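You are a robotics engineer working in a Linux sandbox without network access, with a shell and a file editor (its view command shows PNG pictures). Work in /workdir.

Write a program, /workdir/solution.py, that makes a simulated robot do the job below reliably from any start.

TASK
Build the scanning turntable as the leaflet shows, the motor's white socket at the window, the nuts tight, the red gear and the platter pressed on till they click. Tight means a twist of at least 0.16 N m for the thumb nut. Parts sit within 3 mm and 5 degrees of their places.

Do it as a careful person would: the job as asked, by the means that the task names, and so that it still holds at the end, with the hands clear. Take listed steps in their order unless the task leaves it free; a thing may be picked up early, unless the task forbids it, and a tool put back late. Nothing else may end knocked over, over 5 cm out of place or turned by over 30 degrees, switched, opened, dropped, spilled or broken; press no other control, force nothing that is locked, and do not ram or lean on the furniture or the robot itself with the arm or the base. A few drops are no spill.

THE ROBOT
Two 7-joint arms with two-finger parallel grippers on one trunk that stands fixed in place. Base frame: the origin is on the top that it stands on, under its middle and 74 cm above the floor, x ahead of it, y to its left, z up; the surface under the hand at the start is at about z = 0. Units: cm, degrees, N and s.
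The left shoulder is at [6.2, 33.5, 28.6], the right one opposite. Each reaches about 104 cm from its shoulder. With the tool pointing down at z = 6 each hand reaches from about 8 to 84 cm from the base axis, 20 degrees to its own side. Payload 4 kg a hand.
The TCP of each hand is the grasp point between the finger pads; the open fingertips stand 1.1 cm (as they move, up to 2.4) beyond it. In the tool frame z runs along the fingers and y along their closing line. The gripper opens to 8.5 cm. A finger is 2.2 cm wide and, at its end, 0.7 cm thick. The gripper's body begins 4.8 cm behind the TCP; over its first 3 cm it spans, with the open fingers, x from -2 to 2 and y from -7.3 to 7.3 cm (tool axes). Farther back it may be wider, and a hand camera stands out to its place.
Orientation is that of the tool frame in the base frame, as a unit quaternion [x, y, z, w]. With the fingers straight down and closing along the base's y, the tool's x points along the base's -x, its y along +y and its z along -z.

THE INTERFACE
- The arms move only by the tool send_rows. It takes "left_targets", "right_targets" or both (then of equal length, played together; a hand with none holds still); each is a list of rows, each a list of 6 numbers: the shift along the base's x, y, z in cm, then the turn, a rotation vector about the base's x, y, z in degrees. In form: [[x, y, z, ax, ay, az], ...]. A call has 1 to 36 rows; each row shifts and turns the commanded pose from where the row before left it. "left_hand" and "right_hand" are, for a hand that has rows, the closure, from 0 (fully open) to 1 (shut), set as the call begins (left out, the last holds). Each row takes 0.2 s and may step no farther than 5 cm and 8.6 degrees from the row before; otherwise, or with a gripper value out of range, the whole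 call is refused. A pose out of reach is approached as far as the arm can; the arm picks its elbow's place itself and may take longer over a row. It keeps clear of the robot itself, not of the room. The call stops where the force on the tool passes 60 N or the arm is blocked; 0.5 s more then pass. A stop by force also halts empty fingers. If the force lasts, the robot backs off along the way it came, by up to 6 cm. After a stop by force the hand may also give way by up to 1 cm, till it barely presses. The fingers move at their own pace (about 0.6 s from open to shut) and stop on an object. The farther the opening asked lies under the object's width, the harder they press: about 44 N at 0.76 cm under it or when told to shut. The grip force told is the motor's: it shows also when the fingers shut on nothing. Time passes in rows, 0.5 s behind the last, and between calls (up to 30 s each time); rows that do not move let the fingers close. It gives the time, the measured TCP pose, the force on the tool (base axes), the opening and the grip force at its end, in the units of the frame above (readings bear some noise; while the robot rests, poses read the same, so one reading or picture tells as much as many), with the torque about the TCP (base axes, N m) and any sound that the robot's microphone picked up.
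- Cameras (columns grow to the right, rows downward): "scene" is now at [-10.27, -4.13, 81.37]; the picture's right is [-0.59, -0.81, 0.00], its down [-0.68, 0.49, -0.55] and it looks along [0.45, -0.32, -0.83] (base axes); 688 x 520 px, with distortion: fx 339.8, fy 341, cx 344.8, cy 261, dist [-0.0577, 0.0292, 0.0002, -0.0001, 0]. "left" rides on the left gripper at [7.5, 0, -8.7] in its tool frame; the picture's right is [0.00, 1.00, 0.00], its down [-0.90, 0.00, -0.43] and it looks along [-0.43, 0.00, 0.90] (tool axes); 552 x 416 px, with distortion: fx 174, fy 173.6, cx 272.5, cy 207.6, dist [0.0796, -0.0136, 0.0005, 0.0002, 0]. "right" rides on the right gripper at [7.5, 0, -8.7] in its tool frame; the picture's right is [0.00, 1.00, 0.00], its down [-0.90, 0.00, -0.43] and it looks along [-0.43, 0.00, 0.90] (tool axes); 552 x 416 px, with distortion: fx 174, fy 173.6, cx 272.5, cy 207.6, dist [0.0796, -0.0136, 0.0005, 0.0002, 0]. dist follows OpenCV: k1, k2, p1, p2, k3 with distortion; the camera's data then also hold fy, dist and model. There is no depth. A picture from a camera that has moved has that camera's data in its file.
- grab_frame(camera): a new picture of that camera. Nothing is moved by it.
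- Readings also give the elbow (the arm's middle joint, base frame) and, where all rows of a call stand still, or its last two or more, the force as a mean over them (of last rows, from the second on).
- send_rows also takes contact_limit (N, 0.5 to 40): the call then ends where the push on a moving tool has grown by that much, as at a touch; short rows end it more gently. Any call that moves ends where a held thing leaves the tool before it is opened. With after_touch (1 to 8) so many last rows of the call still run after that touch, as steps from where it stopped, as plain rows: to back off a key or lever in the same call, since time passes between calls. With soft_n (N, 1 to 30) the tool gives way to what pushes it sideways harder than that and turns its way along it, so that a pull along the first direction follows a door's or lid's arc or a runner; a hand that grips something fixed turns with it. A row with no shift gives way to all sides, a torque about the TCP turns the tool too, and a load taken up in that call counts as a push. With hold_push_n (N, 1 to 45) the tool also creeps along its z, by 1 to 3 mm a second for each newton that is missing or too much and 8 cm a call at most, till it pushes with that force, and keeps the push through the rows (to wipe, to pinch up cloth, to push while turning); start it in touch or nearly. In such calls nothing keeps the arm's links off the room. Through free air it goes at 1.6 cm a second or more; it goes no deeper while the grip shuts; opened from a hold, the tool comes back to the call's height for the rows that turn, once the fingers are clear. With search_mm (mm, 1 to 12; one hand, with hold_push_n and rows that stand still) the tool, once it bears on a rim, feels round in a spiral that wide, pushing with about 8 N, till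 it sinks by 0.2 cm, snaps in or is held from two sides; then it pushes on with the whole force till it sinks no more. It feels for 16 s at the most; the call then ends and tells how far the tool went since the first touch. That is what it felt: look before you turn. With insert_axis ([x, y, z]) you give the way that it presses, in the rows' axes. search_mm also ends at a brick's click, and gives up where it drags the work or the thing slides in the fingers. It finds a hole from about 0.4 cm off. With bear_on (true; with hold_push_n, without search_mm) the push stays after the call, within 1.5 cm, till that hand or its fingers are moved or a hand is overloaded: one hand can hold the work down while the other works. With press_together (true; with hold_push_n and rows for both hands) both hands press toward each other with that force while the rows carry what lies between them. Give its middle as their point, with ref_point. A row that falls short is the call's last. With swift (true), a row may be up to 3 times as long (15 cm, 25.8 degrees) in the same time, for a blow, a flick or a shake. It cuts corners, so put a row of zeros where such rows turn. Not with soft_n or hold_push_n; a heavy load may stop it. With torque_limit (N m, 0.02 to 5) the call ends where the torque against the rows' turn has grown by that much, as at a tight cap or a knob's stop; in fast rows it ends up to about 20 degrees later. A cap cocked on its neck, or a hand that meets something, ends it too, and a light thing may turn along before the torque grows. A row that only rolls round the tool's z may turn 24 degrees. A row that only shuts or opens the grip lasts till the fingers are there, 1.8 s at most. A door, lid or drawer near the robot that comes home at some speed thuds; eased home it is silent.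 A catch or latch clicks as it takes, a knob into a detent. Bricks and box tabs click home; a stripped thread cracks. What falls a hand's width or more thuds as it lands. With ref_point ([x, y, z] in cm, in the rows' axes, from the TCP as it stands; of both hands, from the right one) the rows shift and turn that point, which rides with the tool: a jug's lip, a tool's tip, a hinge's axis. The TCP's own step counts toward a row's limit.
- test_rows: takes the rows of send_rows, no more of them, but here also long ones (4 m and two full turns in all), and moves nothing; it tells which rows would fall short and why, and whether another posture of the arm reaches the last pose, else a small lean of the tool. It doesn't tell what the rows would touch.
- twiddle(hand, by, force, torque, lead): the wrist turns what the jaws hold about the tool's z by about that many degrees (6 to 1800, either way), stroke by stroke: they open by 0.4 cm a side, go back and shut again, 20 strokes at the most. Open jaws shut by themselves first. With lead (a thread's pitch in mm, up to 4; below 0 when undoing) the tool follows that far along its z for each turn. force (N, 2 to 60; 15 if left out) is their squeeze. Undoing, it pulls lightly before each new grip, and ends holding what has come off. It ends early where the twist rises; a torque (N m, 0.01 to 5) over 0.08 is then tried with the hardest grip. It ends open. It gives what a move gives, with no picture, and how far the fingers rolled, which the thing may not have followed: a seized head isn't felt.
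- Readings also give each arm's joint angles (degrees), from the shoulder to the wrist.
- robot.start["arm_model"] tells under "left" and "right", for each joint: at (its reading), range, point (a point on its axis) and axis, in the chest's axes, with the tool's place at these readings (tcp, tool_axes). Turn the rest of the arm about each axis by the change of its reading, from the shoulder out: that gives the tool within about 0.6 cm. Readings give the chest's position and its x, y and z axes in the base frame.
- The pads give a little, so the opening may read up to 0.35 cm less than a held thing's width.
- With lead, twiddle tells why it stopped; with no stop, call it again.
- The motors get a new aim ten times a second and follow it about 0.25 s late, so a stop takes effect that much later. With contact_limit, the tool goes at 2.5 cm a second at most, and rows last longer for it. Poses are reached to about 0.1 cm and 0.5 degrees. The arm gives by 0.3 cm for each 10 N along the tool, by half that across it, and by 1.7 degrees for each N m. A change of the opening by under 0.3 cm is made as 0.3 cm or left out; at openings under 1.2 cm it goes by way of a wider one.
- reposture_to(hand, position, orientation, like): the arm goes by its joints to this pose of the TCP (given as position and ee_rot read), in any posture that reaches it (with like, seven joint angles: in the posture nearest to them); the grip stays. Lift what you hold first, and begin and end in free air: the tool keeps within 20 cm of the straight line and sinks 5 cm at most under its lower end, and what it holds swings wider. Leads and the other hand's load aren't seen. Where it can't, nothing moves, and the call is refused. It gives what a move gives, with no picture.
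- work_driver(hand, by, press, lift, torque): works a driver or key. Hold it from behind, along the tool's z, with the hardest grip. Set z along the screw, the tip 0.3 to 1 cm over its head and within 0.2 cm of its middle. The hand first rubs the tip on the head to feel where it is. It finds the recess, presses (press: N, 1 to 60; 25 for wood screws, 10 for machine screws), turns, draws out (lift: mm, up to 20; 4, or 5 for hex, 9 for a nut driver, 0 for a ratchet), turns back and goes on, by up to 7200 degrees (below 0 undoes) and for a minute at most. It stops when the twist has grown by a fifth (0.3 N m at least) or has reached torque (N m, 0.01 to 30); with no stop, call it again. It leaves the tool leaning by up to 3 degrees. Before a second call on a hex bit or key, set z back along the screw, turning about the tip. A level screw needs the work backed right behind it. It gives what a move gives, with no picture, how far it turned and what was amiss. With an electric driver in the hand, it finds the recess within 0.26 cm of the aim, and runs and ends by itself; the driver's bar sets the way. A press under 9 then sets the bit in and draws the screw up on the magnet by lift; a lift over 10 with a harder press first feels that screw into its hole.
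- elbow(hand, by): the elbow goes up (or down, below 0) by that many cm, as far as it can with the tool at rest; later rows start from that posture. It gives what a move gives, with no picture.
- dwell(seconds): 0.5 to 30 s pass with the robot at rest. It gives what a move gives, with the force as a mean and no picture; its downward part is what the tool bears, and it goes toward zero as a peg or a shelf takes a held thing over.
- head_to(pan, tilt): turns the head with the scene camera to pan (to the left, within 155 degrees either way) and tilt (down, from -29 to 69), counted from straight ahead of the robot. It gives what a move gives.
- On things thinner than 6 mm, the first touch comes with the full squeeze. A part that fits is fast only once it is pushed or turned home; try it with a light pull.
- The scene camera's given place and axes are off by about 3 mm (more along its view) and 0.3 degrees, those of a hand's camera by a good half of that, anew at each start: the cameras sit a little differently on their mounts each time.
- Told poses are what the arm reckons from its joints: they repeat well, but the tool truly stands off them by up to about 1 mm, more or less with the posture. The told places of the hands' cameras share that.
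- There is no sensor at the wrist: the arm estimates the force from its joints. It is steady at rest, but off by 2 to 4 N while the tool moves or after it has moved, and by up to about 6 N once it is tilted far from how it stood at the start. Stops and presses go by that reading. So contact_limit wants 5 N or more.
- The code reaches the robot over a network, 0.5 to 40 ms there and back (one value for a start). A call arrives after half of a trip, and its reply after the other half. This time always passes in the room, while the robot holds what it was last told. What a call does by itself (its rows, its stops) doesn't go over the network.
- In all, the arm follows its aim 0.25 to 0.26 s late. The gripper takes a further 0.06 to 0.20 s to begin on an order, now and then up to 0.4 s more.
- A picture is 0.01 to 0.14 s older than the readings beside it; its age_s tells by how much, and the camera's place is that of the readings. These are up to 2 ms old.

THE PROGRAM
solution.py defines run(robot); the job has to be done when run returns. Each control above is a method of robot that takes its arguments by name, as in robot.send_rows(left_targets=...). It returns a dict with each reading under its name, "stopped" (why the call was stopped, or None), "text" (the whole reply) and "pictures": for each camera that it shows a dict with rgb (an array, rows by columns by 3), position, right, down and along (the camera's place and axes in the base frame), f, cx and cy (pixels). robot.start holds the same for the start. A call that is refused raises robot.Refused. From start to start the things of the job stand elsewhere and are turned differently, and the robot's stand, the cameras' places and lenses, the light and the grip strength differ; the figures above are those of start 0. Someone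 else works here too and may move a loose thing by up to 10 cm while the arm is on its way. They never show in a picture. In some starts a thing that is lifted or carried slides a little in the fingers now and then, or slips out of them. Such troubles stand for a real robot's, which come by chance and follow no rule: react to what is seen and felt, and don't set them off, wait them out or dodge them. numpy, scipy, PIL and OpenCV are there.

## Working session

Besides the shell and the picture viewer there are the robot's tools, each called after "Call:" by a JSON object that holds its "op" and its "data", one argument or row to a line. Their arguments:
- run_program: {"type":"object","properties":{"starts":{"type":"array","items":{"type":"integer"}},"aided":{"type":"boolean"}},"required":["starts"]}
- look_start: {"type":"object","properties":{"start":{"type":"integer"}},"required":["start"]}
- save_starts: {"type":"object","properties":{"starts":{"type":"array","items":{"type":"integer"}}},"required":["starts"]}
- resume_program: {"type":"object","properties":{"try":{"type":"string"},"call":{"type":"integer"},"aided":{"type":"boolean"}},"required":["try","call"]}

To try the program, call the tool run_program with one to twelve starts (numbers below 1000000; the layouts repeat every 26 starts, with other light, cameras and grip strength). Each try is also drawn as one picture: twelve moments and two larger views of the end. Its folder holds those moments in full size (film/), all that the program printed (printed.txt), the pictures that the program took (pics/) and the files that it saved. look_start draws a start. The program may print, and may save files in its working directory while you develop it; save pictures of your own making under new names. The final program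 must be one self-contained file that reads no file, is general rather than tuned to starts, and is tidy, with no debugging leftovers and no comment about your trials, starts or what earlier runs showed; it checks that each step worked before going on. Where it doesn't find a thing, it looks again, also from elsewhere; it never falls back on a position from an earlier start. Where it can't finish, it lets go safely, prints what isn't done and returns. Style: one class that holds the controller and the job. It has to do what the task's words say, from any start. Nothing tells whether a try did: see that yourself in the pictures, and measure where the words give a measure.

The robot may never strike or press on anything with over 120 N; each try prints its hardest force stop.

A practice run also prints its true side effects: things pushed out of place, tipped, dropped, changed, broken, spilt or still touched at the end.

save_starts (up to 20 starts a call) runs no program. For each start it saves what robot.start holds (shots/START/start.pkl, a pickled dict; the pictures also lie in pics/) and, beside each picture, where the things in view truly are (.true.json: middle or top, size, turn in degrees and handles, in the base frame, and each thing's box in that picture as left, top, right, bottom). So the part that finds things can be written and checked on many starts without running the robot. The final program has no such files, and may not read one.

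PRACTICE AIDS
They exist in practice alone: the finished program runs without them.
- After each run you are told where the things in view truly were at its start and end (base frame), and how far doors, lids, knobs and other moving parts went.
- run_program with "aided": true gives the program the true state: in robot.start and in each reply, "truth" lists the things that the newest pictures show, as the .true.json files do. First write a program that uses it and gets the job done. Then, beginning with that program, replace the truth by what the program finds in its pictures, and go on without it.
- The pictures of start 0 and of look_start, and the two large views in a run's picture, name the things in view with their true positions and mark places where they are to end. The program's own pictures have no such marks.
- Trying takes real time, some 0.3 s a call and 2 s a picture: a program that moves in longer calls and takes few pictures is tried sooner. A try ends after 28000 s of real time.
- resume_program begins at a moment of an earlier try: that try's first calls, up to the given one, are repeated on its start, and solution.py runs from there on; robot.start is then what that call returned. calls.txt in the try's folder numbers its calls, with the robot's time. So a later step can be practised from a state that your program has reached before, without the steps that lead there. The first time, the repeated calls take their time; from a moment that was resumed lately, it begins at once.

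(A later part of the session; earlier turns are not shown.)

```bash
cd /workdir; cat dev/p5_find.py dev/p6_plan.py
```

```text
# ---------------------------------------------------------------- finding parts

# Each kind's colour beside the board's wood, as ranges of chroma(); the band of its top, as two radii
# and a height, that has this colour; and the support that its edges get where it is well seen.
LOOKS = {
    "base": (((-0.17, 0.0), (-9, -0.12), (-9, -0.3)), (0.0, 7.3, 4.5), 0.5),
    "platter": (((-0.15, -0.02), (-0.4, -0.1), (-0.25, 9)), (0.0, 6.6, 2.8), 0.6),
    "ring": (((-9, -0.3), (-9, -0.4), (-9, 9)), (6.0, 7.1, 1.5), 0.55),
    "bridge": (((-9, -0.27), (-0.05, 9), (-9, 9)), (1.2, 2.1, 1.3), 0.65),
    "motor": (((-0.15, -0.02), (-0.4, -0.1), (-0.55, 9)), (0.0, 2.3, 3.8), 0.5),
    "sun": (((0.35, 9), (-9, 0.35), (-9, 9)), (0.0, 1.6, 1.7), 0.55),
    "planet": (((-0.12, 0.11), (0.16, 9), (-9, 9)), (0.8, 2.3, 1.0), 0.55),
    "nut": (((-0.12, 0.5), (0.25, 9), (-9, 9)), (0.0, 1.25, 1.0), 0.7),
    "bearing": (((-0.1, 9), (-0.4, -0.07), (-9, 9)), (0.0, 1.1, 1.4), 0.55),
    "spacer": (((-0.15, 0.0), (-0.4, -0.07), (-0.7, 9)), (0.0, 0.75, 1.3), 0.5),
}
COUNTS = {kind: 3 if kind in ("planet", "nut", "bearing", "spacer") else 1 for kind in LOOKS if kind != "base"}
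PEG_HEIGHTS = {"spacer": 1.6, "bearing": 2.0}
REPEATS = {"bridge": 120, "motor": 90}
RIM_POINTS = {kind: np.vstack([transform(solid.frame, points) for solid in shape for points, *_ in rims(solid, 0.3)])
              for kind, shape in SHAPES.items()}
RADII = {kind: np.hypot(*points.T[:2]).max() for kind, points in RIM_POINTS.items()}
HEIGHTS = {kind: points[:, 2].max() for kind, points in RIM_POINTS.items()}


def seen_on(view, points):
    """The colours that a view shows at these points, and a weight that favours a look from above."""
    pixels = project(view, points)
    steep = np.maximum(unit(view.pose[:3, 3] - points)[..., 2], 0)
    return sample(view.rgb, pixels), sample(view.clear, pixels) * steep ** 12


def wood_colour(views, board):
    samples = [seen_on(view, grid(board, *BOARD_HALF - 1, 1.0)) for view in views]
    return np.median(np.concatenate([chroma(rgb[weight > 0.01]) for rgb, weight in samples]), 0)


def tint(kind, colour):
    """From 0 to 1: how like the kind's these colours are."""
    low, high = np.transpose(LOOKS[kind][0])
    soft = np.array([0.03, 0.05, 0.15])
    return (ramp(colour, low - soft, low + soft) * ramp(colour, high + soft, high - soft)).prod(-1)


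def blobs(kind, views, wood, area, half):
    """The places in an area where the kind's colour makes a patch of its size, the clearest first."""
    inner, outer, height = LOOKS[kind][1]
    step, border = min(0.4, outer / 5), outer + 1.2
    points = grid(at_height(area, BOARD_TOP + height), half[0] + border, half[1] + border, step)
    total, weights = 0, 1e-4
    for view in views:
        rgb, weight = seen_on(view, points)
        total, weights = total + weight * tint(kind, chroma(rgb) - wood), weights + weight
    radius = np.linalg.norm(grid(np.eye(4), border, border, step), axis=-1)
    band, around = (radius >= inner) & (radius <= outer), (radius > outer + 0.4) & (radius < border)
    score = cv2.filter2D(np.float32(total / weights), -1, np.float32(band / band.sum() - around / around.sum()))
    peaks = (score > 0.15) & (score >= cv2.dilate(score, np.ones((2 * round(outer / step) + 1,) * 2)))
    peaks &= (abs(transform(inverse(area), points)[..., :2]) <= half).all(-1)
    order = np.argsort(-score[peaks])
    return list(zip(score[peaks][order], points[peaks][order]))


def align(shape, frame, views, reach, others=()):
    """Shifts a shape level, within reach, to where its edges find most support. Gives that and the pose."""
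    shifts = grid(np.eye(4), reach, reach, min(0.25, reach / 6)).reshape(-1, 3)
    total, count = np.zeros(len(shifts)), 1
    for view in views:
        points, along = edges_seen(placed(frame, shape), view, others)
        if len(points):
            points, along = (values[::len(values) // 120 + 1] for values in (points, along))
            across = normals(view, points, along)[1]
            total += support(view, project(view, shifts[:, None] + points), across).sum(1)
            count += len(points)
    return total.max() / count, shift(*shifts[total.argmax()]) @ frame


def centre_of(kind, frame):
    return transform(frame, HEIGHTS[kind] / 2 * UP)


def span(part):
    """The heights of a part's lowest and highest points."""
    heights = transform(part.frame, RIM_POINTS[part.kind])[:, 2]
    return heights.min(), heights.max()


def lying(kind, place, attitude, floor):
    """The pose of a part that lies on a floor of this height, its middle over a place."""
    frame = shift(*place[:2]) @ attitude @ shift(z=-HEIGHTS[kind] / 2)
    return shift(z=floor - transform(frame, RIM_POINTS[kind])[:, 2].min()) @ frame


def resting_poses(kind, place, board):
    """The ways a part may lie near a place: each a pose, and its slack for refine()."""
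    local = transform(inverse(board), place)[:2]
    beyond = abs(local) - BOARD_HALF
    floors = [floor for floor, there in ((BOARD_TOP, beyond.max() < 1), (0, beyond.max() > 0)) if there]
    spins = [turn(z=yaw) for yaw in range(0, REPEATS.get(kind, 1), 8)]
    spin_slack = 5 * (kind in REPEATS)
    flips = (0, 180) if kind in ("nut", "planet") else (0,)
    for floor in floors + ([PEG_HEIGHTS[kind]] if kind in PEG_HEIGHTS else []):
        for attitude in (turn(x=flip) @ spin for flip in flips for spin in spins):
            yield lying(kind, place, attitude, floor), (0.5, 0.5, 0, 0, 0, spin_slack)
    if RADII[kind] < 3:
        for floor in floors:
            for yaw in range(0, 360, 20):
                yield lying(kind, place, turn(z=yaw) @ turn(x=90), floor), (0.3, 0.02, 0.3, 2, 8, 0)
    for axis in np.flatnonzero((abs(beyond) < RADII[kind]) & (beyond[::-1] < RADII[kind])):
        outward = board[:3, axis] * np.sign(local[axis])
        for tilt in (12, 20, 28, 38) if RADII[kind] < 5 else ():
            for spin in spins:
                attitude = turn(*tilt * np.cross(UP, outward)) @ spin
                yield lying(kind, place, attitude, 0), (0.4, 0.4, 0.3, 6, 6, spin_slack)


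def overlap(kind, frame, views, wood, others):
    """From 0 to 1: how much of a part's silhouette has its colour, and how well the two patches match."""
    size = np.hypot(RADII[kind], HEIGHTS[kind] / 2)
    both, whole, either = 0, 1e-6, 1e-6
    for view in views:
        points = grid(pose(centre_of(kind, frame), view.pose[:3, :3]), 1.2 * size, 1.2 * size, size / 12)
        depths = np.linspace(1.3, -1.3, 41)[:, None] * size
        rays = points[..., None, :] + unit(view.pose[:3, 3] - points)[..., None, :] * depths
        within = distance(placed(frame, SHAPES[kind]), rays) < 0.03
        inside = within.any(-1)
        front = np.take_along_axis(rays, np.where(inside, within.argmax(-1), 14)[..., None, None], -2)[..., 0, :]
        seen = in_sight(view, front, others)
        coloured = tint(kind, chroma(sample(view.rgb, project(view, points))) - wood)
        both += (seen * inside * coloured).sum()
        whole += (seen * inside).sum()
        either += (seen * np.maximum(inside, coloured)).sum()
    return both / whole, both / either


def locate(kind, place, views, wood, board, reach, others):
    """The part of this kind that best fits the views near a place, with a score that is 1 for a good fit."""
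    shape, fits = SHAPES[kind], []
    starts = [(*align(shape, frame, views, reach, others), slack)
              for frame, slack in resting_poses(kind, place, board)]
    for _, frame, slack in sorted(starts, key=lambda start: -start[0])[:6]:
        for _ in range(2):
            frame, score, _ = refine(shape, frame, views, slack, others, (2.0, 1.2))
        fits.append(SimpleNamespace(kind=kind, frame=frame, score=score / LOOKS[kind][2],
                                    merit=2 * overlap(kind, frame, views, wood, others)[1] - 0.08 * (slack[2] > 0)))
    return max(fits, key=lambda fit: fit.score + fit.merit)


def best_views(views, place, count):
    return sorted(views, key=lambda view: -seen_on(view, place)[1])[:count]


def solids(parts):
    return [solid for part in parts for solid in placed(part.frame, SHAPES[part.kind])]


def find_parts(kind, count, views, wood, board, area, half, known):
    """Up to count parts of a kind in an area, other than the known parts, the surest first."""
    found = []
    for colour, place in blobs(kind, views, wood, area, half)[:count + 6]:
        near = [part for part in known if apart(part.frame, shift(*place)) < RADII[part.kind] + RADII[kind] + 4]
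        if any(part.kind not in ("ring", "bridge") and apart(part.frame, shift(*place)) < RADII[part.kind]
               for part in near + found) or (len(found) >= count and colour < 0.7 * found[count - 1].colour):
            continue
        part = locate(kind, place, best_views(views, place, 3), wood, board, 0.8 + RADII[kind] / 8,
                      solids(near) + placed(board, SHAPES["board"]))
        part.colour = colour
        if part.score > 0.4 and part.score + colour > 1.05:
            found.append(part)
    return sorted(found, key=lambda part: -part.score - part.colour)[:count]


# Each gear's teeth: their number, a circle that runs through them, and how their colour is mixed.
TEETH = {"sun": (12, 1.45, 1.1, (1, -0.7, -0.7)), "planet": (18, 2.15, 1.05, (0.4, 0.6, -1.2)),
         "ring": (48, 6.05, 1.05, (-1.2, 0, 1))}


def to_tooth(kind, frame, views, others=()):
    """A gear's pose turned about its axis till a tooth lies along its x, and how clear the teeth are."""
    count, radius, height, mix = TEETH[kind]
    angles = np.arange(0, 360, 30 / count)
    points, wave, size = transform(frame, polar(radius, angles, height)), 0, 1e-6
    others = [*others, *placed(frame, [solid for solid in SHAPES[kind] if solid.crisp])]
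    for view in views:
        seen, values = in_sight(view, points, others), sample(view.rgb, project(view, points)) @ mix
        windows = (np.arange(len(angles))[:, None] + np.arange(12)) % len(angles)
        waves = (values * np.exp(1j * np.radians(count * angles)))[windows].sum(1)[seen[windows].all(1)]
        wave, size = wave + waves.sum(), size + abs(waves).sum()
    return frame @ turn(z=np.angle(wave, deg=True) / count), abs(wave) / size


def fit_board(near, views):
    """The board's pose, from views of the hand's camera and a rough pose."""
    starts = [align(SHAPES["board"], near @ turn(z=yaw), views, 3) for yaw in np.arange(-3, 3.1, 0.75)]
    return refine(SHAPES["board"], max(starts, key=lambda start: start[0])[1], views, (1, 1, 0, 0, 0, 2), widths=(4, 3, 2))[0]


def find_base(assembly, near, views, reach):
    """The pose of the base, with what is mounted in it, within reach of a pose, and its edges' support."""
    walls, inside = assembly[:3], assembly[3:]
    frame = align(walls[:1], near, views, reach)[1]
    frame = refine(walls, frame, views, (0.5, 0.5, 0, 0, 0, 0))[0]
    for yaws in (range(0, 120, 3), (0, 120, 240)):
        turns = [frame @ turn(z=yaw) for yaw in yaws]
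        frame = max(turns, key=lambda way: align(inside, way, views, 0.05, placed(frame, walls))[0])
        frame, score, _ = refine(assembly, frame, views, (0.5, 0.5, 0, 0, 0, 3))
    return frame, score


def fit_camera(near, views, more_views):
    """From views all round the empty base: its pose, its edges' support, and how the camera sits on its mount."""
    shape, fits = SHAPES["base"], []
    mounts = [shift(*offset) for offset in grid(np.eye(4), 0.4, 0.4, 0.2).reshape(-1, 3)]
    near = align(shape[:1], near, views, 3)[1]

    def through(mount, views):
        return [seen_from(np.eye(4), view, mount) for view in views]

    for mount in sorted(mounts, key=lambda mount: -align(shape[:3], near, through(mount, views), 0.7)[0])[:4]:
        base = find_base(shape, near, through(mount, views), 0.7)[0]
        for widths in ((3, 2, 1.5), (1.5, 1, 1)):
            base, score, change = refine(shape, base, through(mount, views + more_views), (1, 1, 0.02, 0.1, 0.1, 3), (),
                                         widths, (0.2, 0.2, 0.3, 0.15, 0.15, 0.15))
            mount = mount @ change
        fits.append((base, score, mount))
    return max(fits, key=lambda fit: fit[1])


SOCKET = prism(oblong(0.8, 0.3), 0.3, 1.0, at=(0, -2.42, 0))


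def socket_score(frame, views):
    """How well the views show a socket at the motor's -y side: its edges, and a patch as grey as the lid."""
    motor, greyer = placed(frame, SHAPES["motor"]), []
    points = transform(frame, [[(x, y, 0.9) for x in xs for y in (-2.45, -2.6)]
                               for xs in ((-0.5, -0.2, 0.2, 0.5), (-1.7, -1.4, 1.4, 1.7))])
    lid = transform(frame, polar(1.6, np.arange(0, 360, 45), 3.8))
    for view in views:
        if in_sight(view, points, motor).all():
            on, beside, grey = (chroma(sample(view.rgb, project(view, patch))).mean(0)[:2] for patch in (*points, lid))
            greyer.append(np.linalg.norm(beside - grey) - np.linalg.norm(on - grey))
    return align([SOCKET], frame, views, 0.1, motor)[0] + 2 * np.mean(greyer or 0)


def to_socket(frame, views):
    """The motor's pose turned by quarters till its socket is at its -y side, and the lead over the next best."""
    turns = [frame @ turn(z=yaw) for yaw in (0, 90, 180, 270)]
    scores = [socket_score(way, views) for way in turns]
    return turns[np.argmax(scores)], np.diff(np.sort(scores))[-1]


# ---------------------------------------------------------------- holding and seating parts

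ANY_WAY = range(0, 180, 15)

# Each kind's width between the pads; the fingertips' height over its foot; the directions, in its own
# frame, that the pads' faces may run in; and how far from its axis they pinch, along and across these.
GRIPS = {
    "motor": (4.2, 2.7, (90,), (0.9, 0)),
    "sun": (1.6, 1.85, ANY_WAY, (0, 0)),
    "spacer": (1.4, 0.3, ANY_WAY, (0, 0)),
    "bearing": (2.2, 0.2, ANY_WAY, (0, 0)),
    "planet": (4.9, 0.25, range(0, 180, 20), (0, 0)),
    "ring": (0.4, 1.35, range(0, 360, 15), (0, 6.92)),
    "bridge": (4.2, 0.65, POST_ANGLES, (0.7, 0)),
    "nut": (2.4, 0.55, ANY_WAY, (0, 0)),
    "platter": (2.2, 3.1, ANY_WAY, (0, 0)),
}

# In the leaflet's order, as heights of a kind's foot over the base's: where it sits in the end, where
# it may first meet something, below which it has surely entered, and where the hand lets go of it.
# Last, the step by which it may be turned on its seat.
SEATS = {kind: SimpleNamespace(home=home, meets=meets, entered=entered, release=release, step=step)
         for kind, (home, meets, entered, release, step) in {
    "motor": (1.2, 2.7, 2.15, 1.2, 360),
    "sun": (5.2, 7.4, 6.7, 5.3, 15),
    "spacer": (4.5, 8.8, 8.0, 5.0, 15),
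    "bearing": (5.5, 8.8, 8.58, 5.5, 15),
    "planet": (5.5, 6.7, 5.85, 5.5, 20),
    "ring": (5.4, 6.7, 5.65, 5.4, 7.5),
    "bridge": (6.2, 8.8, 7.0, 6.2, 120),
    "nut": (7.6, 8.8, 8.55, 8.2, 15),
    "platter": (6.8, 7.9, 7.2, 6.9, 15),
}.items()}

FASTENED = ("sun", "bearing", "nut", "platter")
THREAD_PITCH = 1.25  # mm
TIGHT = 0.28  # N m as the arm reads it, which leaves room for the reading's error
ATTEMPTS = 7

# What stands round the board, in its frame: the leaflet on its stand, and the screen behind that.
FURNITURE = [*placed(shift(0, 15, -BOARD_TOP) @ turn(x=-29), [prism(oblong(25, 8), -9, 32, at=(0, 8, 0))]),
             prism(oblong(90, 20), -2, 90, at=(0, 72, 0))]
ARM_FOOT = [prism(6.5, 0, 34)]
PEG = [prism(0.45, 0, 1.9)]


def holds(kind, lean, slide, sink=0.0):
    """Tool poses, in a part's frame, that grip it: with a lean, slid along the pads, and lower than usual."""
    width, tips, angles, pinch = GRIPS[kind]
    lift = shift(x=slide, z=tips - sink + PAD_HALF * abs(np.sin(np.radians(lean))))
    return np.array([turn(z=angle) @ shift(*pinch) @ turn(z=flip) @ lift @ pointing_down((0, 0, 0), 0, lean)
                     @ shift(z=-fingertip(width)) for angle in angles for flip in (0, 180)])


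def awkward_holds(kind, best_lean):
    """The values for holds() at which the pads still lie well on a part, the best first."""
    ways = []
    for lean, slide, sink in product(range(-60, 61, 6), (0, -0.35, 0.35, -0.7, 0.7), (0, -0.25, 0.1, 0.4, 0.7)):
        slope = np.tan(np.radians(max(abs(lean), 0.1)))
        from_corner = PAD_HALF * np.cos(np.radians(lean)) + slide * np.copysign(1, lean)
        bite = HEIGHTS[kind] - max(GRIPS[kind][1] - sink + max(from_corner * slope, -from_corner / slope), 0)
        if bite > 0.25:
            cost = abs(abs(lean) - best_lean) / 50 + 0.4 * abs(slide) + 1.5 * abs(sink) - min(bite, 0.7)
            ways.append((cost, lean, slide, sink))
    return [way[1:] for way in sorted(ways)]


def clearance(tools, points, obstacles):
    """For each tool pose, how far these points, which ride with the tool, stay from the obstacles."""
    tools = np.asarray(tools)
    return distance(obstacles, points @ tools[:, :3, :3].transpose(0, 2, 1) + tools[:, None, :3, 3]).min(1)


def planet_phase(post, sun):
    """The turn, in the base's frame, at which a planet on a post meshes with a sun that is turned so."""
    return POST_ANGLES[post] + 170 + (POST_ANGLES[post] - sun) * 12 / 18


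def ring_phase(planets):
    """The turn at which the ring meshes best with planets that are turned so."""
    angles = np.array(POST_ANGLES)
    return np.angle(np.exp(1j * np.radians(48 * angles - 180 - 18 * (angles - planets))).sum(), deg=True) / 48
```

```bash
cd /workdir; sed -n 1,380p dev/p7_job.py
```

```text
# ---------------------------------------------------------------- the job

class TurntableBuilder:
    """Finds the kit's parts with a hand's camera and mounts them one by one.

    A step that goes wrong raises RuntimeError; mount() then looks afresh and tries it again.
    """

    def __init__(self, robot):
        self.robot, self.state = robot, robot.start
        self.hand = "right"
        self.shoulders = {"left": np.array([6.0, 33.0, 28.6]), "right": np.array([6.0, -33.0, 28.6])}
        self.lens = None                  # the camera's told pose in the tool frame
        self.correction = np.eye(4)       # its true pose in the told one
        self.board = self.wood = self.base = None
        self.room, self.pegs = [], []     # solids that stay where they are
        self.loose = []                   # parts that lie about, posed in the robot's frame
        self.mounted = {}                 # parts by (kind, post), posed in the base's frame
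        self.held = None                  # the part in the hand, posed in the tool frame
        self.seat = None                  # where the part was last taken to, in the base's frame
        self.clicked = False              # whether it has been heard to click home
        self.ceiling = BOARD_TOP + HEIGHTS["base"]  # the height of the highest thing on the board

    # ------------------------------------------------------------ readings and moves

    def reading(self, name):
        return self.state[f"{self.hand}_{name}"]

    def tool(self):
        return pose(self.reading("position"), Rotation.from_quat(self.reading("ee_rot")).as_matrix())

    def call(self, control, **arguments):
        """Works one of the robot's controls. Notices a click, and the loss of the held part."""
        reply = getattr(self.robot, control)(**arguments)
        self.state = {**self.state, **reply}
        self.clicked |= any(sound in str(reply.get("heard")) for sound in ("snap", "click"))
        if self.held and (self.reading("finger_gap") < 0.6 * GRIPS[self.held.kind][0]
                          or "left the tool" in str(reply.get("stopped"))):
            kind, self.held = self.held.kind, None
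            raise RuntimeError(f"the {kind} slipped out of the fingers")
        return reply

    def send(self, rows, gap=None, **options):
        if gap is not None:
            options[f"{self.hand}_hand"] = float(1 - gap / FULL_GAP)
        for first in range(0, len(rows), 36):
            options[f"{self.hand}_targets"] = np.array(rows[first:first + 36]).tolist()
            if self.call("send_rows", **options)["stopped"]:
                break

    def follow(self, poses, gap=None, **options):
        poses = [self.tool(), *poses]
        self.send([difference(before, after) for before, after in zip(poses, poses[1:])], gap, **options)

    def stay(self, count, gap=None, **options):
        self.send(np.zeros((count, 6)), gap, **options)

    def set_gap(self, gap):
        self.stay(1, gap)
        self.stay(1)

    def slide(self, target, gap=None, **options):
        self.follow(line(self.tool(), target), gap, **options)

    def settle(self, target):
        """Works off what is left of the way to a pose."""
        for _ in range(3):
            error = difference(self.tool(), target)
            if abs(error[:3]).max() > 0.025 or abs(error[3:]).max() > 0.25:
                self.slide(target)

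    def carried_points(self):
        """Points on the hand, open or shut, and on what it holds, in the tool frame."""
        held = [transform(self.held.frame, RIM_POINTS[self.held.kind])] if self.held else []
        return np.vstack([hand_points(0.0), hand_points(FULL_GAP), *held])

    def raised(self, tool, extra=0.0):
        """The tool pose lifted, if need be, till the hand and its load pass over everything on the board."""
        lowest = transform(tool, self.carried_points())[:, 2].min()
        return shift(z=max(0, self.ceiling + 1.2 + extra - lowest)) @ tool

    def rise(self):
        if self.raised(self.tool())[2, 3] > self.tool()[2, 3] + 0.3:
            self.slide(self.raised(self.tool()))

    def travel(self, target, gap):
        """Goes above the kit and round the furniture, and comes straight down to a pose. Tells if it got there."""
        start, shoulder = self.tool(), self.shoulders[self.hand]
        for extra in range(0, 31, 5):
            lifted, over = self.raised(start, extra), self.raised(target, extra)
            way = sweep(shoulder, lifted, over)
            if clearance(way, self.carried_points(), self.room).min() > 0:
                break
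        else:
            raise RuntimeError("there is no free way")
        self.follow((line(start, lifted) + [lifted] if extra else []) + way, gap)
        if self.is_at(over) and over[2, 3] > target[2, 3] + 0.1:
            self.slide(target)
        return self.is_at(target)

    def is_at(self, target):
        error = difference(self.tool(), target)
        return abs(error[:3]).max() < 1 and abs(error[3:]).max() < 4

    def swing(self):
        """How far the elbow has swung aside."""
        return abs(self.reading("joint angles")[2])

    def go(self, target, gap=None):
        """Takes the tool to a pose; changes the arm's posture where that is in the way."""
        self.rise()
        if self.swing() > 50:
            self.call("elbow", hand=self.hand, by=20)
        if self.swing() > 100 or not self.travel(target, gap):
            self.reposture()
            if not self.travel(target, gap):
                raise RuntimeError("the arm falls short of its aim")

    def reposture(self, around=None):
        """Brings the arm, by its joints, to an easy posture high above the table."""
        if around is None:
            around = bearing(self.board[:3, 3] - self.shoulders[self.hand]) - 20
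        target = at_height(pointing_down(self.shoulders[self.hand] + polar(40, around), around), 41)
        self.slide(at_height(self.tool(), 41))
        self.call("reposture_to", hand=self.hand, position=target[:3, 3].tolist(), like=[around, 15, 0, 80, 0, 85, 0],
                  orientation=Rotation.from_matrix(target[:3, :3]).as_quat().tolist())

    def park(self):
        """Takes the hand as far from the board as it can without nearing the screen."""
        places = {around: transform(inverse(self.board), self.shoulders[self.hand] + polar(40, around))
                  for around in range(-35, 36, 10)}
        self.reposture(max((around for around in places if places[around][1] < 36),
                           key=lambda around: np.hypot(*places[around][:2])))

    # ------------------------------------------------------------ choosing poses

    def assembly(self):
        return SHAPES["base"] + solids(self.mounted.values())

    def obstacles(self, near, without=None):
        """The solids of the kit round a pose."""
        parts = [part for part in self.loose if part is not without and apart(part.frame, near) < 40]
        return solids(parts) + self.pegs + placed(self.base, self.assembly())

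    def feasible(self, tools):
        """Whether the arm reaches these tool poses with its forearm clear of the furniture."""
        tools = np.asarray(tools)
        elbow, wrist = arm_joints(self.shoulders[self.hand], tools)
        forearm = wrist + np.linspace(0, 1, 6)[:, None, None] * (elbow - wrist)
        return arm_reaches(self.shoulders[self.hand], tools) & (distance(self.room, forearm).min(0) > 6.5)

    def rank(self, tools, gaps, obstacles, costs=0.0):
        """The indices of the tool poses that are in reach and clear at these openings, the best first."""
        tools = np.asarray(tools)
        lifted = np.array([at_height(tool, max(tool[2, 3], 14.5)) for tool in tools])
        usable = np.flatnonzero(self.feasible(tools) & self.feasible(lifted) & (abs(tools[:, 2, 1]) < 0.13))
        if not len(usable):
            return []
        points = np.vstack([hand_points(gap) for gap in gaps])
        floor = placed(self.board, SHAPES["board"] + [prism(200, -9, -BOARD_TOP)])
        room = clearance(tools[usable], points, obstacles + self.room)
        free = (room > 0.15) & (clearance(tools[usable], points, floor) > 0.1)
        headings = np.array([heading_of(tool) for tool in tools[usable]])
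        outward = bearing((tools[usable, :3, 3] - self.shoulders[self.hand]).T)
        cost = (np.broadcast_to(costs, len(tools))[usable] + 2 * np.maximum(0.9 - room, 0)
                + 0.003 * abs(wrap(headings - outward)) + 0.002 * abs(wrap(headings - heading_of(self.tool()))))
        return usable[free][np.argsort(cost[free])].tolist()

    def viewpoint(self, target, offset, height=0.0):
        """A tool pose from which the camera, about this level offset away, sees the target."""
        shoulder, wanted = self.shoulders[self.hand], np.asarray(target) + offset
        outward = unit((wanted - shoulder) * (1, 1, 0))
        tools, costs = [], []
        for lean in (0, 12, -12, -24, -36):
            level = max(height, self.raised(pointing_down((0, 0, 0), 0, lean))[2, 3])
            for roll in range(-120, 121, 15):
                heading = bearing(outward) + roll
                attitude = pointing_down((0, 0, level), heading, lean)
                for back in (0, 2, -2, 4, -4, 7, -7, 10, -10, 14, -14, 20):
                    tools.append(shift(*(wanted - back * outward - (attitude @ self.lens)[:3, 3])[:2]) @ attitude)
                    costs.append(abs(back) + 0.15 * abs(lean) + 0.01 * abs(roll)
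                                 + 0.02 * abs(wrap(heading - heading_of(self.tool()))))
        cameras = np.array(tools) @ self.lens
        x, y, z = (unit(target - cameras[:, :3, 3])[:, None] @ cameras[:, :3, :3])[:, 0].T
        costs = costs + 30 * (ramp(abs(x / z), 0.9, 1.4) + ramp(y / z, -0.8, -1.2) + ramp(y / z, 0.1, 0.5)) + 99 * (z < 0)
        for index in np.argsort(np.where(self.feasible(tools), costs, np.inf))[:200]:
            if clearance([tools[index]], self.carried_points(), self.room)[0] > 1:
                return tools[index]
        raise RuntimeError("there is no place to look from")

    # ------------------------------------------------------------ looking

    def snapshot(self):
        time.sleep(0.25)  # a picture is older than its readings, so the arm has to be at rest before
        picture = self.call("grab_frame", camera=self.hand)["pictures"][self.hand]
        return picture, self.tool(), self.reading("finger_gap")

    def look(self):
        return make_view(*self.snapshot(), self.correction)

    def look_round(self, target, angles, radius=10.0):
        """Views of a point from these directions."""
        views = []
        for angle in angles:
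            self.go(self.viewpoint(target, polar(radius, angle)), None if self.held else FULL_GAP)
            views.append(self.look())
        return views

    def find_bench(self):
        """Finds the board with the head's camera, and so where the furniture stands."""
        self.board = find_board(make_view(self.state["pictures"]["scene"]))
        for pan in (None, 0, -35, 35):
            if self.board is None:
                if pan is None:
                    for self.hand in HANDS:
                        self.slide(at_height(self.tool(), 41))
                else:
                    self.call("head_to", pan=pan, tilt=55)
                self.board = find_board(make_view(self.call("grab_frame", camera="scene")["pictures"]["scene"]))
        if self.board is None:
            raise RuntimeError("the board is not to be seen")
        self.room = placed(self.board, FURNITURE) + [
            solid for shoulder in self.shoulders.values() for solid in placed(shift(*shoulder[:2]), ARM_FOOT)]

    def get_ready(self):
        """Parks the left hand and brings the right one over the board."""
        self.lens = inverse(self.tool()) @ make_view(self.state["pictures"][self.hand]).pose
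        self.find_bench()
        self.hand = "left"
        self.park()
        self.hand = "right"
        self.reposture()

    def calibrate(self, shots):
        """Finds the base in a survey's snapshots, and from views all round it how the camera sits."""
        overviews = [make_view(*shot) for shot in shots]
        self.board = fit_board(self.board, overviews)
        self.wood = wood_colour(overviews, self.board)
        places = blobs("base", overviews, self.wood, self.board, BOARD_HALF)
        if not places:
            raise RuntimeError("the base is not to be seen")
        centre = places[0][1]
        outward, views = bearing(centre - self.shoulders[self.hand]), []
        for roll, height in ((-115, 16), (0, 14), (115, 16)):
            self.go(pointing_down((*centre[:2], height), outward + roll), FULL_GAP)
            views.append(make_view(*self.snapshot()))
        self.go(self.viewpoint(centre, 0, 15))
        views.append(make_view(*self.snapshot()))
        base, score, correction = fit_camera(shift(*centre[:2], BOARD_TOP), views, best_views(overviews, centre, 4))
        if score < 0.38:
            raise RuntimeError("the base is not where it was seen")
        self.base, self.correction = shift(*base[:2, 3], BOARD_TOP) @ turn(z=bearing(base[:3, 0])), correction

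    def survey(self, wide=False):
        """Looks over the whole board and its surroundings, and finds the base and the parts not yet mounted."""
        xs, ys = ((-36, -22, -7, 7, 22, 36), (-20, -6, 8)) if wide else ((-28, -14, 0, 14, 28), (-13, 3))
        places = [transform(self.board, (x, y, 0)) for row, y in enumerate(ys) for x in xs[::(-1) ** row]]
        shots = []
        for place in places:
            self.go(self.viewpoint(place, 0, 18), FULL_GAP)
            shots.append(self.snapshot())
        if self.base is None:
            self.calibrate(shots)
        views = [make_view(*shot, self.correction) for shot in shots]
        self.track_base(best_views(views, self.base[:3, 3], 4))
        known = [SimpleNamespace(kind="base", frame=self.base)]
        for kind, count in COUNTS.items():
            count -= sum(part.kind == kind for part in self.mounted.values())
            if count:
                known += find_parts(kind, count, views, self.wood, self.board, self.board @ shift(y=-5),
                                    BOARD_HALF + (14, 9) + 6 * wide, known)
        self.loose = known[1:]
        if not self.pegs:
            self.pegs = [solid for part in self.loose if part.kind in PEG_HEIGHTS and part.frame[2, 3] > BOARD_TOP + 0.2
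                         for solid in placed(shift(*part.frame[:2, 3], BOARD_TOP), PEG)]

    def track_base(self, views, cover=()):
        """Brings the base's pose up to date. Where it isn't at its place, looks round for it and tells so."""
        cover = [*cover, *solids([self.in_hand()] if self.held else [])]
        frame = align(self.assembly(), self.base, views, 0.9, cover)[1]
        frame, score, _ = refine(self.assembly(), frame, views, (0.5, 0.5, 0, 0, 0, 3), cover)
        self.note("base", score=score, moved=difference(self.base, frame)[[0, 1, 5]])
        there = score > 0.3
        if not there:
            views = self.look_round(self.base[:3, 3] + 5 * UP, heading_of(self.tool()) + np.array([0, 120, 240]), 6)
            frame, score = find_base(self.assembly(), self.base, views, 12)
            self.note("base anew", score=score, moved=difference(self.base, frame)[[0, 1, 5]])
            if score < 0.3:
                raise RuntimeError("the base is not to be seen")
        self.base = frame
        return there

    def follow_base(self, views, seated=None):
        """The same in the midst of a step, with a part of this kind on the seat. The platter hides the base."""
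        cover = placed(self.base @ self.seat, SHAPES[seated]) if seated else []
        if seated != "platter" and not self.track_base(views, cover):
            raise RuntimeError("the base has been moved")

    def track_gears(self, views, cover):
        """Brings the turns of the mounted gears up to date."""
        for part in self.mounted.values():
            if part.kind in TEETH:
                others = placed(self.base, solids(other for other in self.mounted.values() if other is not part))
                frame, clear = to_tooth(part.kind, self.base @ part.frame, views, others + cover)
                self.note("teeth", kind=part.kind, clear=clear, turn=difference(self.base @ part.frame, frame)[5])
                if clear > 0.8:
                    part.frame = inverse(self.base) @ frame

    def in_hand(self):
        """The held part, posed in the robot's frame."""
        return SimpleNamespace(kind=self.held.kind, frame=self.tool() @ self.held.frame)

    def track_held(self, view):
        """Brings the held part's pose in the fingers up to date, and checks that it hasn't slid in them."""
        kind, before = self.held.kind, self.in_hand().frame
        pinch = self.tool() @ shift(z=fingertip(GRIPS[kind][0]) - 0.5)
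        shape = placed(inverse(pinch) @ before, SHAPES[kind])
        droop, twist = kind == "ring", kind in ("ring", "bridge")
        near, score, _ = refine(shape, align(shape, pinch, [view], 0.2)[1], [view], (0.3, 0.1, 0, droop, 1, twist))
        far = align(shape, pinch, [view], 0.9)[1]
        for _ in range(3):
            far, far_score, _ = refine(shape, far, [view], (0.4, 0.1, 0.4, 2 * droop, 3, twist))
        near, far = (moved @ inverse(pinch) @ before for moved in (near, far))
        way = np.linalg.norm(transform(far, RIM_POINTS[kind]) - transform(before, RIM_POINTS[kind]), axis=1).max()
        self.held.slid = way > 0.35 + RADII[kind] / 40 and far_score > score + 0.03 or apart(near, before) > 0.35
        self.note("held", kind=kind, score=score / LOOKS[kind][2], moved=difference(before, near), far=far_score / LOOKS[kind][2], way=way)
        if max(score, far_score) > 0.4 * LOOKS[kind][2]:
            self.held.frame = inverse(self.tool()) @ (far if self.held.slid else near)
        if self.held.slid:
            raise RuntimeError(f"the {kind} has slid in the fingers")

    def inspect(self, part):
        """Looks at a loose part from all sides and brings its pose up to date."""
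        centre = centre_of(part.kind, part.frame)
        if part.kind == "motor":
            views = self.look_round(centre, bearing(part.frame[:3, 0]) + np.arange(4) * 90, 11)
        else:
            outward = bearing(centre - self.shoulders[self.hand])
            views = self.look_round(centre, outward + np.array([-120, 0, 120]), 10 - RADII[part.kind] / 2)
        known = [SimpleNamespace(kind="base", frame=self.base)] + [other for other in self.loose if other is not part]
        found = find_parts(part.kind, 1, views, self.wood, self.board, shift(*centre), np.array([2.5, 2.5]), known)
        if not found:
            raise RuntimeError(f"the {part.kind} is no longer where it was seen")
        part.frame = found[0].frame
        self.note("inspect", kind=part.kind, score=found[0].score, colour=found[0].colour, frame=part.frame)
        if part.kind in TEETH:
            part.frame = to_tooth(part.kind, part.frame, views)[0]
        if part.kind == "motor":
            part.frame, lead = to_socket(part.frame, views)
            self.note("socket", lead=lead, yaw=bearing(part.frame[:3, 0]))

    # ------------------------------------------------------------ handling

    def seats(self, kind, post):
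        """The poses, in the base's frame, in which a part may sit at its place."""
        def yaw(*key):
            return bearing(self.mounted[key].frame[:3, 0])

        phase = 0
        if kind == "planet":
            phase = planet_phase(post, yaw("sun", None))
        if kind == "ring":
            phase = ring_phase(np.array([yaw("planet", index) for index in range(3)]))
        place = shift(*(POSTS[post] if post is not None else (0, 0, 0))) @ shift(z=SEATS[kind].home)
        return np.array([place @ turn(z=phase + angle) for angle in np.arange(0, 360, SEATS[kind].step)])

    def best_seat(self, kind, post, hold):
        """The seat that suits a part held so, or None."""
        seats, width = self.seats(kind, post), GRIPS[kind][0]
        tools = shift(z=SEATS[kind].release - SEATS[kind].home) @ self.base @ seats @ hold
        inward = (unit(self.base[:2, 3] - tools[:, :2, 3]) * tools[:, :2, 0]).sum(1)
        order = self.rank(tools, (width, width + 0.9), self.obstacles(self.base), -0.3 * inward * (post is not None))
        return seats[order[0]] if order else None

    def grip_for_seat(self, part, frame, post):
        """A hold by which the part, if it lies at this pose, can go straight to its seat; or None."""
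        width, obstacles = GRIPS[part.kind][0], self.obstacles(frame, part)
        leans = (0,) if part.kind == "ring" else (0, -6, 6, -12, 12, -18, 18)  # a slanted pinch lets the ring droop
```

```bash
cd /workdir; sed -n 380,730p dev/p7_job.py
```

```text
        leans = (0,) if part.kind == "ring" else (0, -6, 6, -12, 12, -18, 18)  # a slanted pinch lets the ring droop
        for lean in leans if tilt_of(frame) < 45 else ():
            options = holds(part.kind, lean, -0.02 * lean)
            for index in self.rank(frame @ options, (width, width + 1.4), obstacles)[:8]:
                if self.best_seat(part.kind, post, options[index]) is not None:
                    return options[index]
        return None

    def free_spots(self, part, attitude, hold):
        """Poses on free parts of the board at which a part held so can be let go in this attitude."""
        kind, width, obstacles = part.kind, GRIPS[part.kind][0], self.obstacles(self.board, part)
        lowest = transform(lying(kind, UP, attitude, 0) @ hold, hand_points(width))[:, 2].min()
        places = grid(self.board, *BOARD_HALF - min(RADII[kind], 3) - 1.5, 1.5).reshape(-1, 3)
        room = distance(obstacles, places + np.array([0.3, 1.2, 2.0, 3.0])[:, None, None] * UP).min(0) - RADII[kind]
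        cost = (0.1 * np.linalg.norm(places - part.frame[:3, 3], axis=1) + 3 * np.maximum(4 - room, 0)
                + 0.3 * abs(np.linalg.norm(places - self.shoulders[self.hand], axis=1) - 55))
        cost[(room < 0.5) | (lowest < -0.6)] = np.inf
        for _ in range(14):
            if np.isfinite(cost.min()):
                place = places[cost.argmin()]
                cost[np.linalg.norm(places - place, axis=1) < 4] = np.inf
                goals = np.array([lying(kind, place, turn(z=yaw) @ attitude, BOARD_TOP + max(0.15 - lowest, 0))
                                  for yaw in range(0, 360, 15)])
                yield from goals[self.rank(goals @ hold, (width, width + 0.9), obstacles)[:1 if RADII[kind] > 5 else 8]]

    def lay_anew(self, part, post):
        """Takes a part as it lies and lays it upright within easy reach; one upside down goes on its side first."""
        kind, width = part.kind, GRIPS[part.kind][0]
        flipped, obstacles = tilt_of(part.frame) > 120, self.obstacles(part.frame, part)
        up = shift(z=HEIGHTS[kind]) @ turn(x=180) if flipped else np.eye(4)
        ways = awkward_holds(kind, 45 * (tilt_of(part.frame) > 60))

        def can_go_on(goal):
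            if not flipped:
                return self.grip_for_seat(part, goal, post) is not None
            tools = goal @ np.concatenate([holds(kind, *way) for way in ways[:4]])
            return bool(self.rank(tools, (width, width + 1.4), self.obstacles(goal, part)))

        for way in ways:
            options = up @ holds(kind, *way)
            for hold in options[self.rank(part.frame @ options, (width, width + 1.4), obstacles)[:2]]:
                attitudes = [turn(*angle * hold[:3, 1]) for angle in ((90, -90) if flipped else (0,))]
                attitude = min(attitudes, key=lambda turned: (turned @ hold)[2, 2])
                for goal in filter(can_go_on, self.free_spots(part, attitude, hold)):
                    self.note("relay", way=way, pick=part.frame @ hold, put=goal @ hold)
                    self.take(part, hold)
                    return self.lay_down(goal)
        raise RuntimeError(f"the {kind} lies where the hand can't take it")

    def take(self, part, hold):
        """Grips a part and lifts it."""
        kind, width, tool = part.kind, GRIPS[part.kind][0], part.frame @ hold
        self.go(shift(z=span(part)[1] + 1.5 - transform(tool, hand_points(width))[:, 2].min()) @ tool, width + 1.4)
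        score, frame = align(SHAPES[kind], part.frame, [self.look()], 0.6, self.obstacles(part.frame, part))
        self.note("last look", kind=kind, score=score, moved=difference(part.frame, frame)[:2])
        if score < 0.4 * LOOKS[kind][2] or apart(frame, part.frame) > 0.45:
            raise RuntimeError(f"the {kind} is no longer where it was seen")
        self.slide(shift(z=0.15) @ tool, contact_limit=9)
        if self.tool()[2, 3] > tool[2, 3] + 0.45:
            raise RuntimeError(f"the fingers met something on their way down to the {kind}")
        self.settle(tool)
        frame = inverse(self.tool()) @ part.frame
        self.set_gap(0.0)
        self.note("grip", kind=kind, gap=self.reading("finger_gap"), off=frame[:3, 3] - inverse(hold)[:3, 3])
        if abs(self.reading("finger_gap") - width) > 0.3:
            self.set_gap(width + 1.4)
            raise RuntimeError(f"the fingers did not close properly on the {kind}")
        self.loose = [other for other in self.loose if other is not part]
        frame = shift(*(frame - inverse(hold))[:3, 3] * (1, 0, 1)) @ inverse(hold)
        self.held = SimpleNamespace(kind=kind, frame=frame, hold=hold, slid=False)
        self.clicked = False

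    def let_go(self):
        """Opens the fingers a little; gives the part, posed in the robot's frame."""
        part, self.held = self.in_hand(), None
        self.ceiling = max(BOARD_TOP + HEIGHTS["base"], span(part)[1])
        self.set_gap(GRIPS[part.kind][0] + 0.9)
        return part

    def lay_down(self, goal):
        """Sets the held part down at a pose on the board."""
        tool = goal @ inverse(self.held.frame)
        self.go(shift(z=5) @ tool)
        self.slide(shift(z=-0.05) @ tool, contact_limit=6)
        if self.tool()[2, 3] > tool[2, 3] + 0.6:
            raise RuntimeError(f"something is in the way of laying the {self.held.kind} down")
        self.loose.append(self.let_go())
        self.rise()
        return self.loose[-1]

    def put_away(self):
        """Lays the held part upright on a free spot."""
        for goal in self.free_spots(self.in_hand(), np.eye(4), inverse(self.held.frame)):
            return self.lay_down(goal)
        raise RuntimeError(f"there is no room to lay the {self.held.kind} down")

    def fetch(self, kind, post):
        """Takes the nearest part of a kind so that it can go to its seat."""
        if self.base is None:
            self.survey()
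        parts = [part for part in self.loose if part.kind == kind]
        if not parts:
            raise RuntimeError(f"no {kind} is to be seen")
        part = min(parts, key=lambda part: apart(part.frame, self.base) + tilt_of(part.frame))
        for _ in range(4):
            self.inspect(part)
            hold = self.grip_for_seat(part, part.frame, post)
            if hold is not None:
                return self.take(part, hold)
            part = self.lay_anew(part, post)
        raise RuntimeError(f"the {kind} won't lie so that it can be mounted")

    # ------------------------------------------------------------ mounting

    def tool_at(self, height, offset=np.eye(4)):
        """The tool pose that has the held part over its seat, its foot at this height over the base's."""
        return self.base @ at_height(self.seat, height) @ offset @ inverse(self.held.frame)

    def foot_height(self):
        return self.in_hand().frame[2, 3] - self.base[2, 3]

    def aim(self, post, closely):
        """Looks at the base and, if closely, at the held part and the gears. Brings the seat up to date."""
        view = self.look()
        if closely:
            self.track_held(view)
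        self.follow_base([view])
        if closely and self.held.kind in ("planet", "ring"):
            self.track_gears([view], solids([self.in_hand()]))
        self.seat = max(self.seats(self.held.kind, post), key=lambda seat: seat[:3, 0] @ self.seat[:3, 0])

    def hover(self, post):
        """Brings the held part over its seat, by sight."""
        kind = self.held.kind
        self.seat = self.best_seat(kind, post, self.held.hold)
        if self.seat is None:
            raise RuntimeError(f"the {kind} can't be brought to its seat as it is held")
        tool = self.raised(self.tool_at(12.0))
        back = unit(tool[:3, 0] * (1, 1, 0)) * (3 if kind == "platter" else 0)
        self.go(shift(*(self.base[:3, 3] - (tool @ self.lens)[:3, 3] - back)[:2]) @ tool)
        self.aim(post, True)
        self.go(self.tool_at(9.9))
        if kind != "platter":
            self.aim(post, kind != "ring")
        self.settle(self.tool_at(9.6))

    def rock_in(self):
        """Lowers the ring while it rocks about its axis and circles a little, so that its teeth find the planets'."""
        heights = np.r_[np.arange(6.85, 6.0, -0.035), np.arange(6.0, 5.29, -0.07)]
        count, size = np.arange(len(heights)), ramp(heights, 5.5, 6.1)
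        self.follow([self.tool_at(height, shift(*circle) @ turn(z=yaw)) for height, circle, yaw
                     in zip(heights, polar(0.1 * size, 75 * count), 3.5 * size * np.sin(count * np.pi / 4))], contact_limit=8)

    def sink(self):
        """Lowers the held part towards its seat till it meets something."""
        kind, levels = self.held.kind, SEATS[self.held.kind]
        outward = shift(*unit(self.seat[:3, 3] @ self.seat[:3, :3] * (1, 1, 0)) * 0.2 * (kind == "planet"))
        if levels.meets < 8.5:
            self.slide(self.tool_at(levels.meets + 0.6, outward), contact_limit=8)
        if self.foot_height() > levels.meets + 0.95:
            return
        self.settle(self.tool_at(levels.meets + 0.25, outward))
        if kind == "ring":
            return self.rock_in()
        if kind == "planet":
            self.slide(self.tool_at(6.4, outward), contact_limit=6)
            if self.foot_height() < 6.55:
                self.settle(self.tool_at(6.35))
        self.slide(self.tool_at(levels.release - 0.1), contact_limit=7)

    def lower(self):
        """Puts the held part on its seat, feeling for the way in where it meets something, and lets go."""
        kind, levels = self.held.kind, SEATS[self.held.kind]
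        self.sink()
        self.note("lowered", kind=kind, foot=self.foot_height(), off=difference(self.base @ self.seat, self.in_hand().frame)[:2], force=self.reading("contact_force"))
        if self.foot_height() > levels.entered and kind != "ring":
            self.stay(5, hold_push_n=10, search_mm=3, insert_axis=[0, 0, -1])
            self.note("searched", foot=self.foot_height(), off=difference(self.base @ self.seat, self.in_hand().frame)[:2], text=self.state["stopped"])
        if self.foot_height() > levels.entered:
            raise RuntimeError(f"the {kind} did not go onto its seat")
        if kind in ("bearing", "motor") and self.foot_height() > levels.home + 0.1:
            self.slide(shift(z=levels.home - self.foot_height()) @ self.tool(), contact_limit=22)
            self.note("pushed", foot=self.foot_height(), force=self.reading("contact_force"))
        return self.let_go()

    def touch(self, kind, gap):
        """Sets the fingertips on a mounted part. Gives the tool's height at which the part is home."""
        top = shift(z=HEIGHTS[kind] + fingertip(gap)) @ self.seat
        tools = np.array([top @ pointing_down((0, 0, 0), heading) for heading in range(0, 360, 15)])
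        order = self.rank(shift(z=0.2) @ self.base @ tools, (gap,), self.obstacles(self.base))
        if not order:
            raise RuntimeError(f"the fingers can't get at the {kind}")
        self.go(self.raised(self.base @ tools[order[0]], 0.3), gap)
        self.follow_base([self.look()], kind)
        tool = self.base @ tools[order[0]]
        self.settle(self.raised(tool, 0.3))
        self.slide(shift(z=-0.4) @ tool, contact_limit=8)
        self.note("touch", kind=kind, high=self.tool()[2, 3] - tool[2, 3], force=self.reading("contact_force"))
        if self.tool()[2, 3] < tool[2, 3] - 0.3:
            raise RuntimeError(f"the {kind} is not on its seat")
        return tool[2, 3]

    def press(self, kind):
        """Presses a part home, harder if need be: a bearing astride its post, the others till they click."""
        home = self.touch(kind, 1.2 if kind == "bearing" else 0.0)
        for force in (35, 45, 45, None):
            if force:
                self.stay(10, hold_push_n=force)
            else:
                self.send([(0, 0, -0.15, 0, 0, 0)] * 11)
            high = self.tool()[2, 3] - home
            self.note("press", high=high, clicked=self.clicked, force=self.reading("contact_force"))
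            if high < 0.15 if kind == "bearing" else self.clicked:
                return self.slide(shift(z=2.0) @ self.tool())
        raise RuntimeError(f"the {kind} won't be pressed home")

    def tighten(self):
        """Grips the nut hard, bears down on it, and turns it slowly. Tells whether the twist rose as on a tight one."""
        self.set_gap(0.0)
        rest, twist = self.reading("moment")[2], 0.0
        for _ in range(7):
            self.send([(0, 0, 0, 0, 0, -0.75)] * 4, hold_push_n=15)
            twist = self.reading("moment")[2] - rest
            self.note("tighten", twist=twist, rest=rest, z=self.tool()[2, 3], gap=self.reading("finger_gap"))
            if twist > TIGHT:
                break
        self.set_gap(GRIPS["nut"][0] + 0.9)
        return twist > TIGHT

    def screw_on(self, nut):
        """Runs the nut that stands on its post down, and tightens it."""
        width, tips = GRIPS["nut"][:2]
        home = (self.base @ self.seat)[:3, 3] + (tips + fingertip(width)) * UP
        tool = pointing_down(home + (nut.frame[2, 3] - (self.base @ self.seat)[2, 3]) * UP, heading_of(self.tool()))
        if apart(self.tool(), tool) > 0.6:
            self.go(tool, width + 0.9)
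        self.settle(tool)
        for _ in range(6):
            stopped = self.call("twiddle", hand=self.hand, by=900, force=15, torque=0.2, lead=THREAD_PITCH)["stopped"]
            high = self.tool()[2, 3] - home[2]
            self.note("twiddle", high=high, off=(self.tool()[:3, 3] - home)[:2], stopped=stopped, rolled=self.state.get("fingers rolled"), joints=self.reading("joint angles"))
            if stopped and high < 0.3 and self.tighten():
                return
            if high < -0.35:
                break
            self.call("elbow", hand=self.hand, by=20)
        raise RuntimeError("the nut won't come tight")

    def on_seat(self, kind):
        """The part that is seen on or near the seat, or None."""
        levels, centre = SEATS[kind], centre_of(kind, self.base @ self.seat)
        angles = bearing(self.base[:3, 3] - centre + 0.01) + np.array([-70, 70])
        views = self.look_round(centre, angles, 4 + RADII[kind])
        self.follow_base(views, kind)
        seat, others, fits = self.base @ self.seat, placed(self.base, self.assembly()), []
        for lift in np.arange(0, max(levels.meets - levels.home, 1) + 0.3, 0.5):
            for reach in (0.05, 1.5) if RADII[kind] > 2 else (0.05,):
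                frame = align(SHAPES[kind], shift(z=lift) @ seat, views, reach, others)[1]
                for _ in range(1 + (reach > 1)):
                    frame, score, _ = refine(SHAPES[kind], frame, views, (0.2, 0.2, 0.3, 4, 4, 2 * (kind in REPEATS)), others)
                fits.append((score / LOOKS[kind][2] - 0.05 * reach, frame))
        score, frame = max(fits, key=lambda fit: fit[0])
        coloured = overlap(kind, frame, views, self.wood, others)[0]
        self.note("on seat", kind=kind, score=score, colour=coloured, off=difference(seat, frame))
        if kind in TEETH:
            frame = to_tooth(kind, frame, views, others)[0]
        if kind == "planet":
            self.track_gears(views, placed(frame, SHAPES[kind]))
        return SimpleNamespace(kind=kind, frame=frame) if score * coloured > 0.44 else None

    def is_centred(self, part):
        return apart(part.frame, self.base @ self.seat) < (0.6 if part.kind == "platter" else 0.3)

    def is_home(self, part):
        return self.is_centred(part) and abs(span(part)[1] - (self.base @ self.seat)[2, 3] - HEIGHTS[part.kind]) < 0.42

    def recover(self, kind, post, attempt):
        """Takes stock after a trouble. Gives the part if it is on its seat and only has to be fastened."""
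        self.rise()
        if self.held:
            if self.held.slid or attempt % 2 == 0:
                self.put_away()
                self.seat = None
            return None
        part = self.on_seat(kind) if self.seat is not None else None
        if part is None:
            self.seat = None
            self.survey(wide=attempt > 2)
        elif self.is_home(part) or kind in FASTENED and self.is_centred(part):
            return part
        else:
            hold = self.grip_for_seat(part, part.frame, post)
            self.take(part, hold) if hold is not None else self.lay_anew(part, post)
        return None

    def mount(self, kind, post):
        """Mounts one part and checks it; takes stock and tries again where a step goes wrong."""
        self.seat = None
        for attempt in range(ATTEMPTS):
            try:
                part = self.recover(kind, post, attempt) if attempt else None
                if part is None:
                    if not self.held:
                        self.fetch(kind, post)
                    self.hover(post)
                    part = self.lower()
                if kind == "nut":
                    self.screw_on(part)
                elif kind in FASTENED:
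                    self.press(kind)
                part = self.on_seat(kind)
                if part is None or not self.is_home(part):
                    raise RuntimeError(f"the {kind} is not seen at its place")
                yaw = bearing((inverse(self.base) @ part.frame)[:3, 0]) - bearing(self.seat[:3, 0])
                self.mounted[kind, post] = SimpleNamespace(kind=kind, frame=self.seat @ turn(z=yaw))
                return
            except (RuntimeError, self.robot.Refused) as trouble:
                print(f"{kind}: {trouble}")
                self.note("TROUBLE", what=str(trouble))
        raise RuntimeError(f"the {kind} could not be mounted")

    def withdraw(self):
        """Lays down what is still held, and takes the hand away."""
        try:
            self.rise()
            if self.held:
                self.put_away()
            if self.board is not None:
                self.reposture()
        except (RuntimeError, self.robot.Refused) as trouble:
            print(f"While withdrawing: {trouble}")

    def note(self, *args, **values):
        pass

    def run(self):
        steps = [(kind, post) for kind in SEATS for post in (range(3) if COUNTS[kind] == 3 else [None])]
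        try:
            self.get_ready()
            for kind, post in steps:
                self.mount(kind, post)
            print("The turntable is built.")
        except (RuntimeError, self.robot.Refused) as trouble:
            print(f"Stopped: {trouble}. Not mounted: {', '.join(step[0] for step in steps if step not in self.mounted)}.")
        self.withdraw()


def run(robot):
    TurntableBuilder(robot).run()
```

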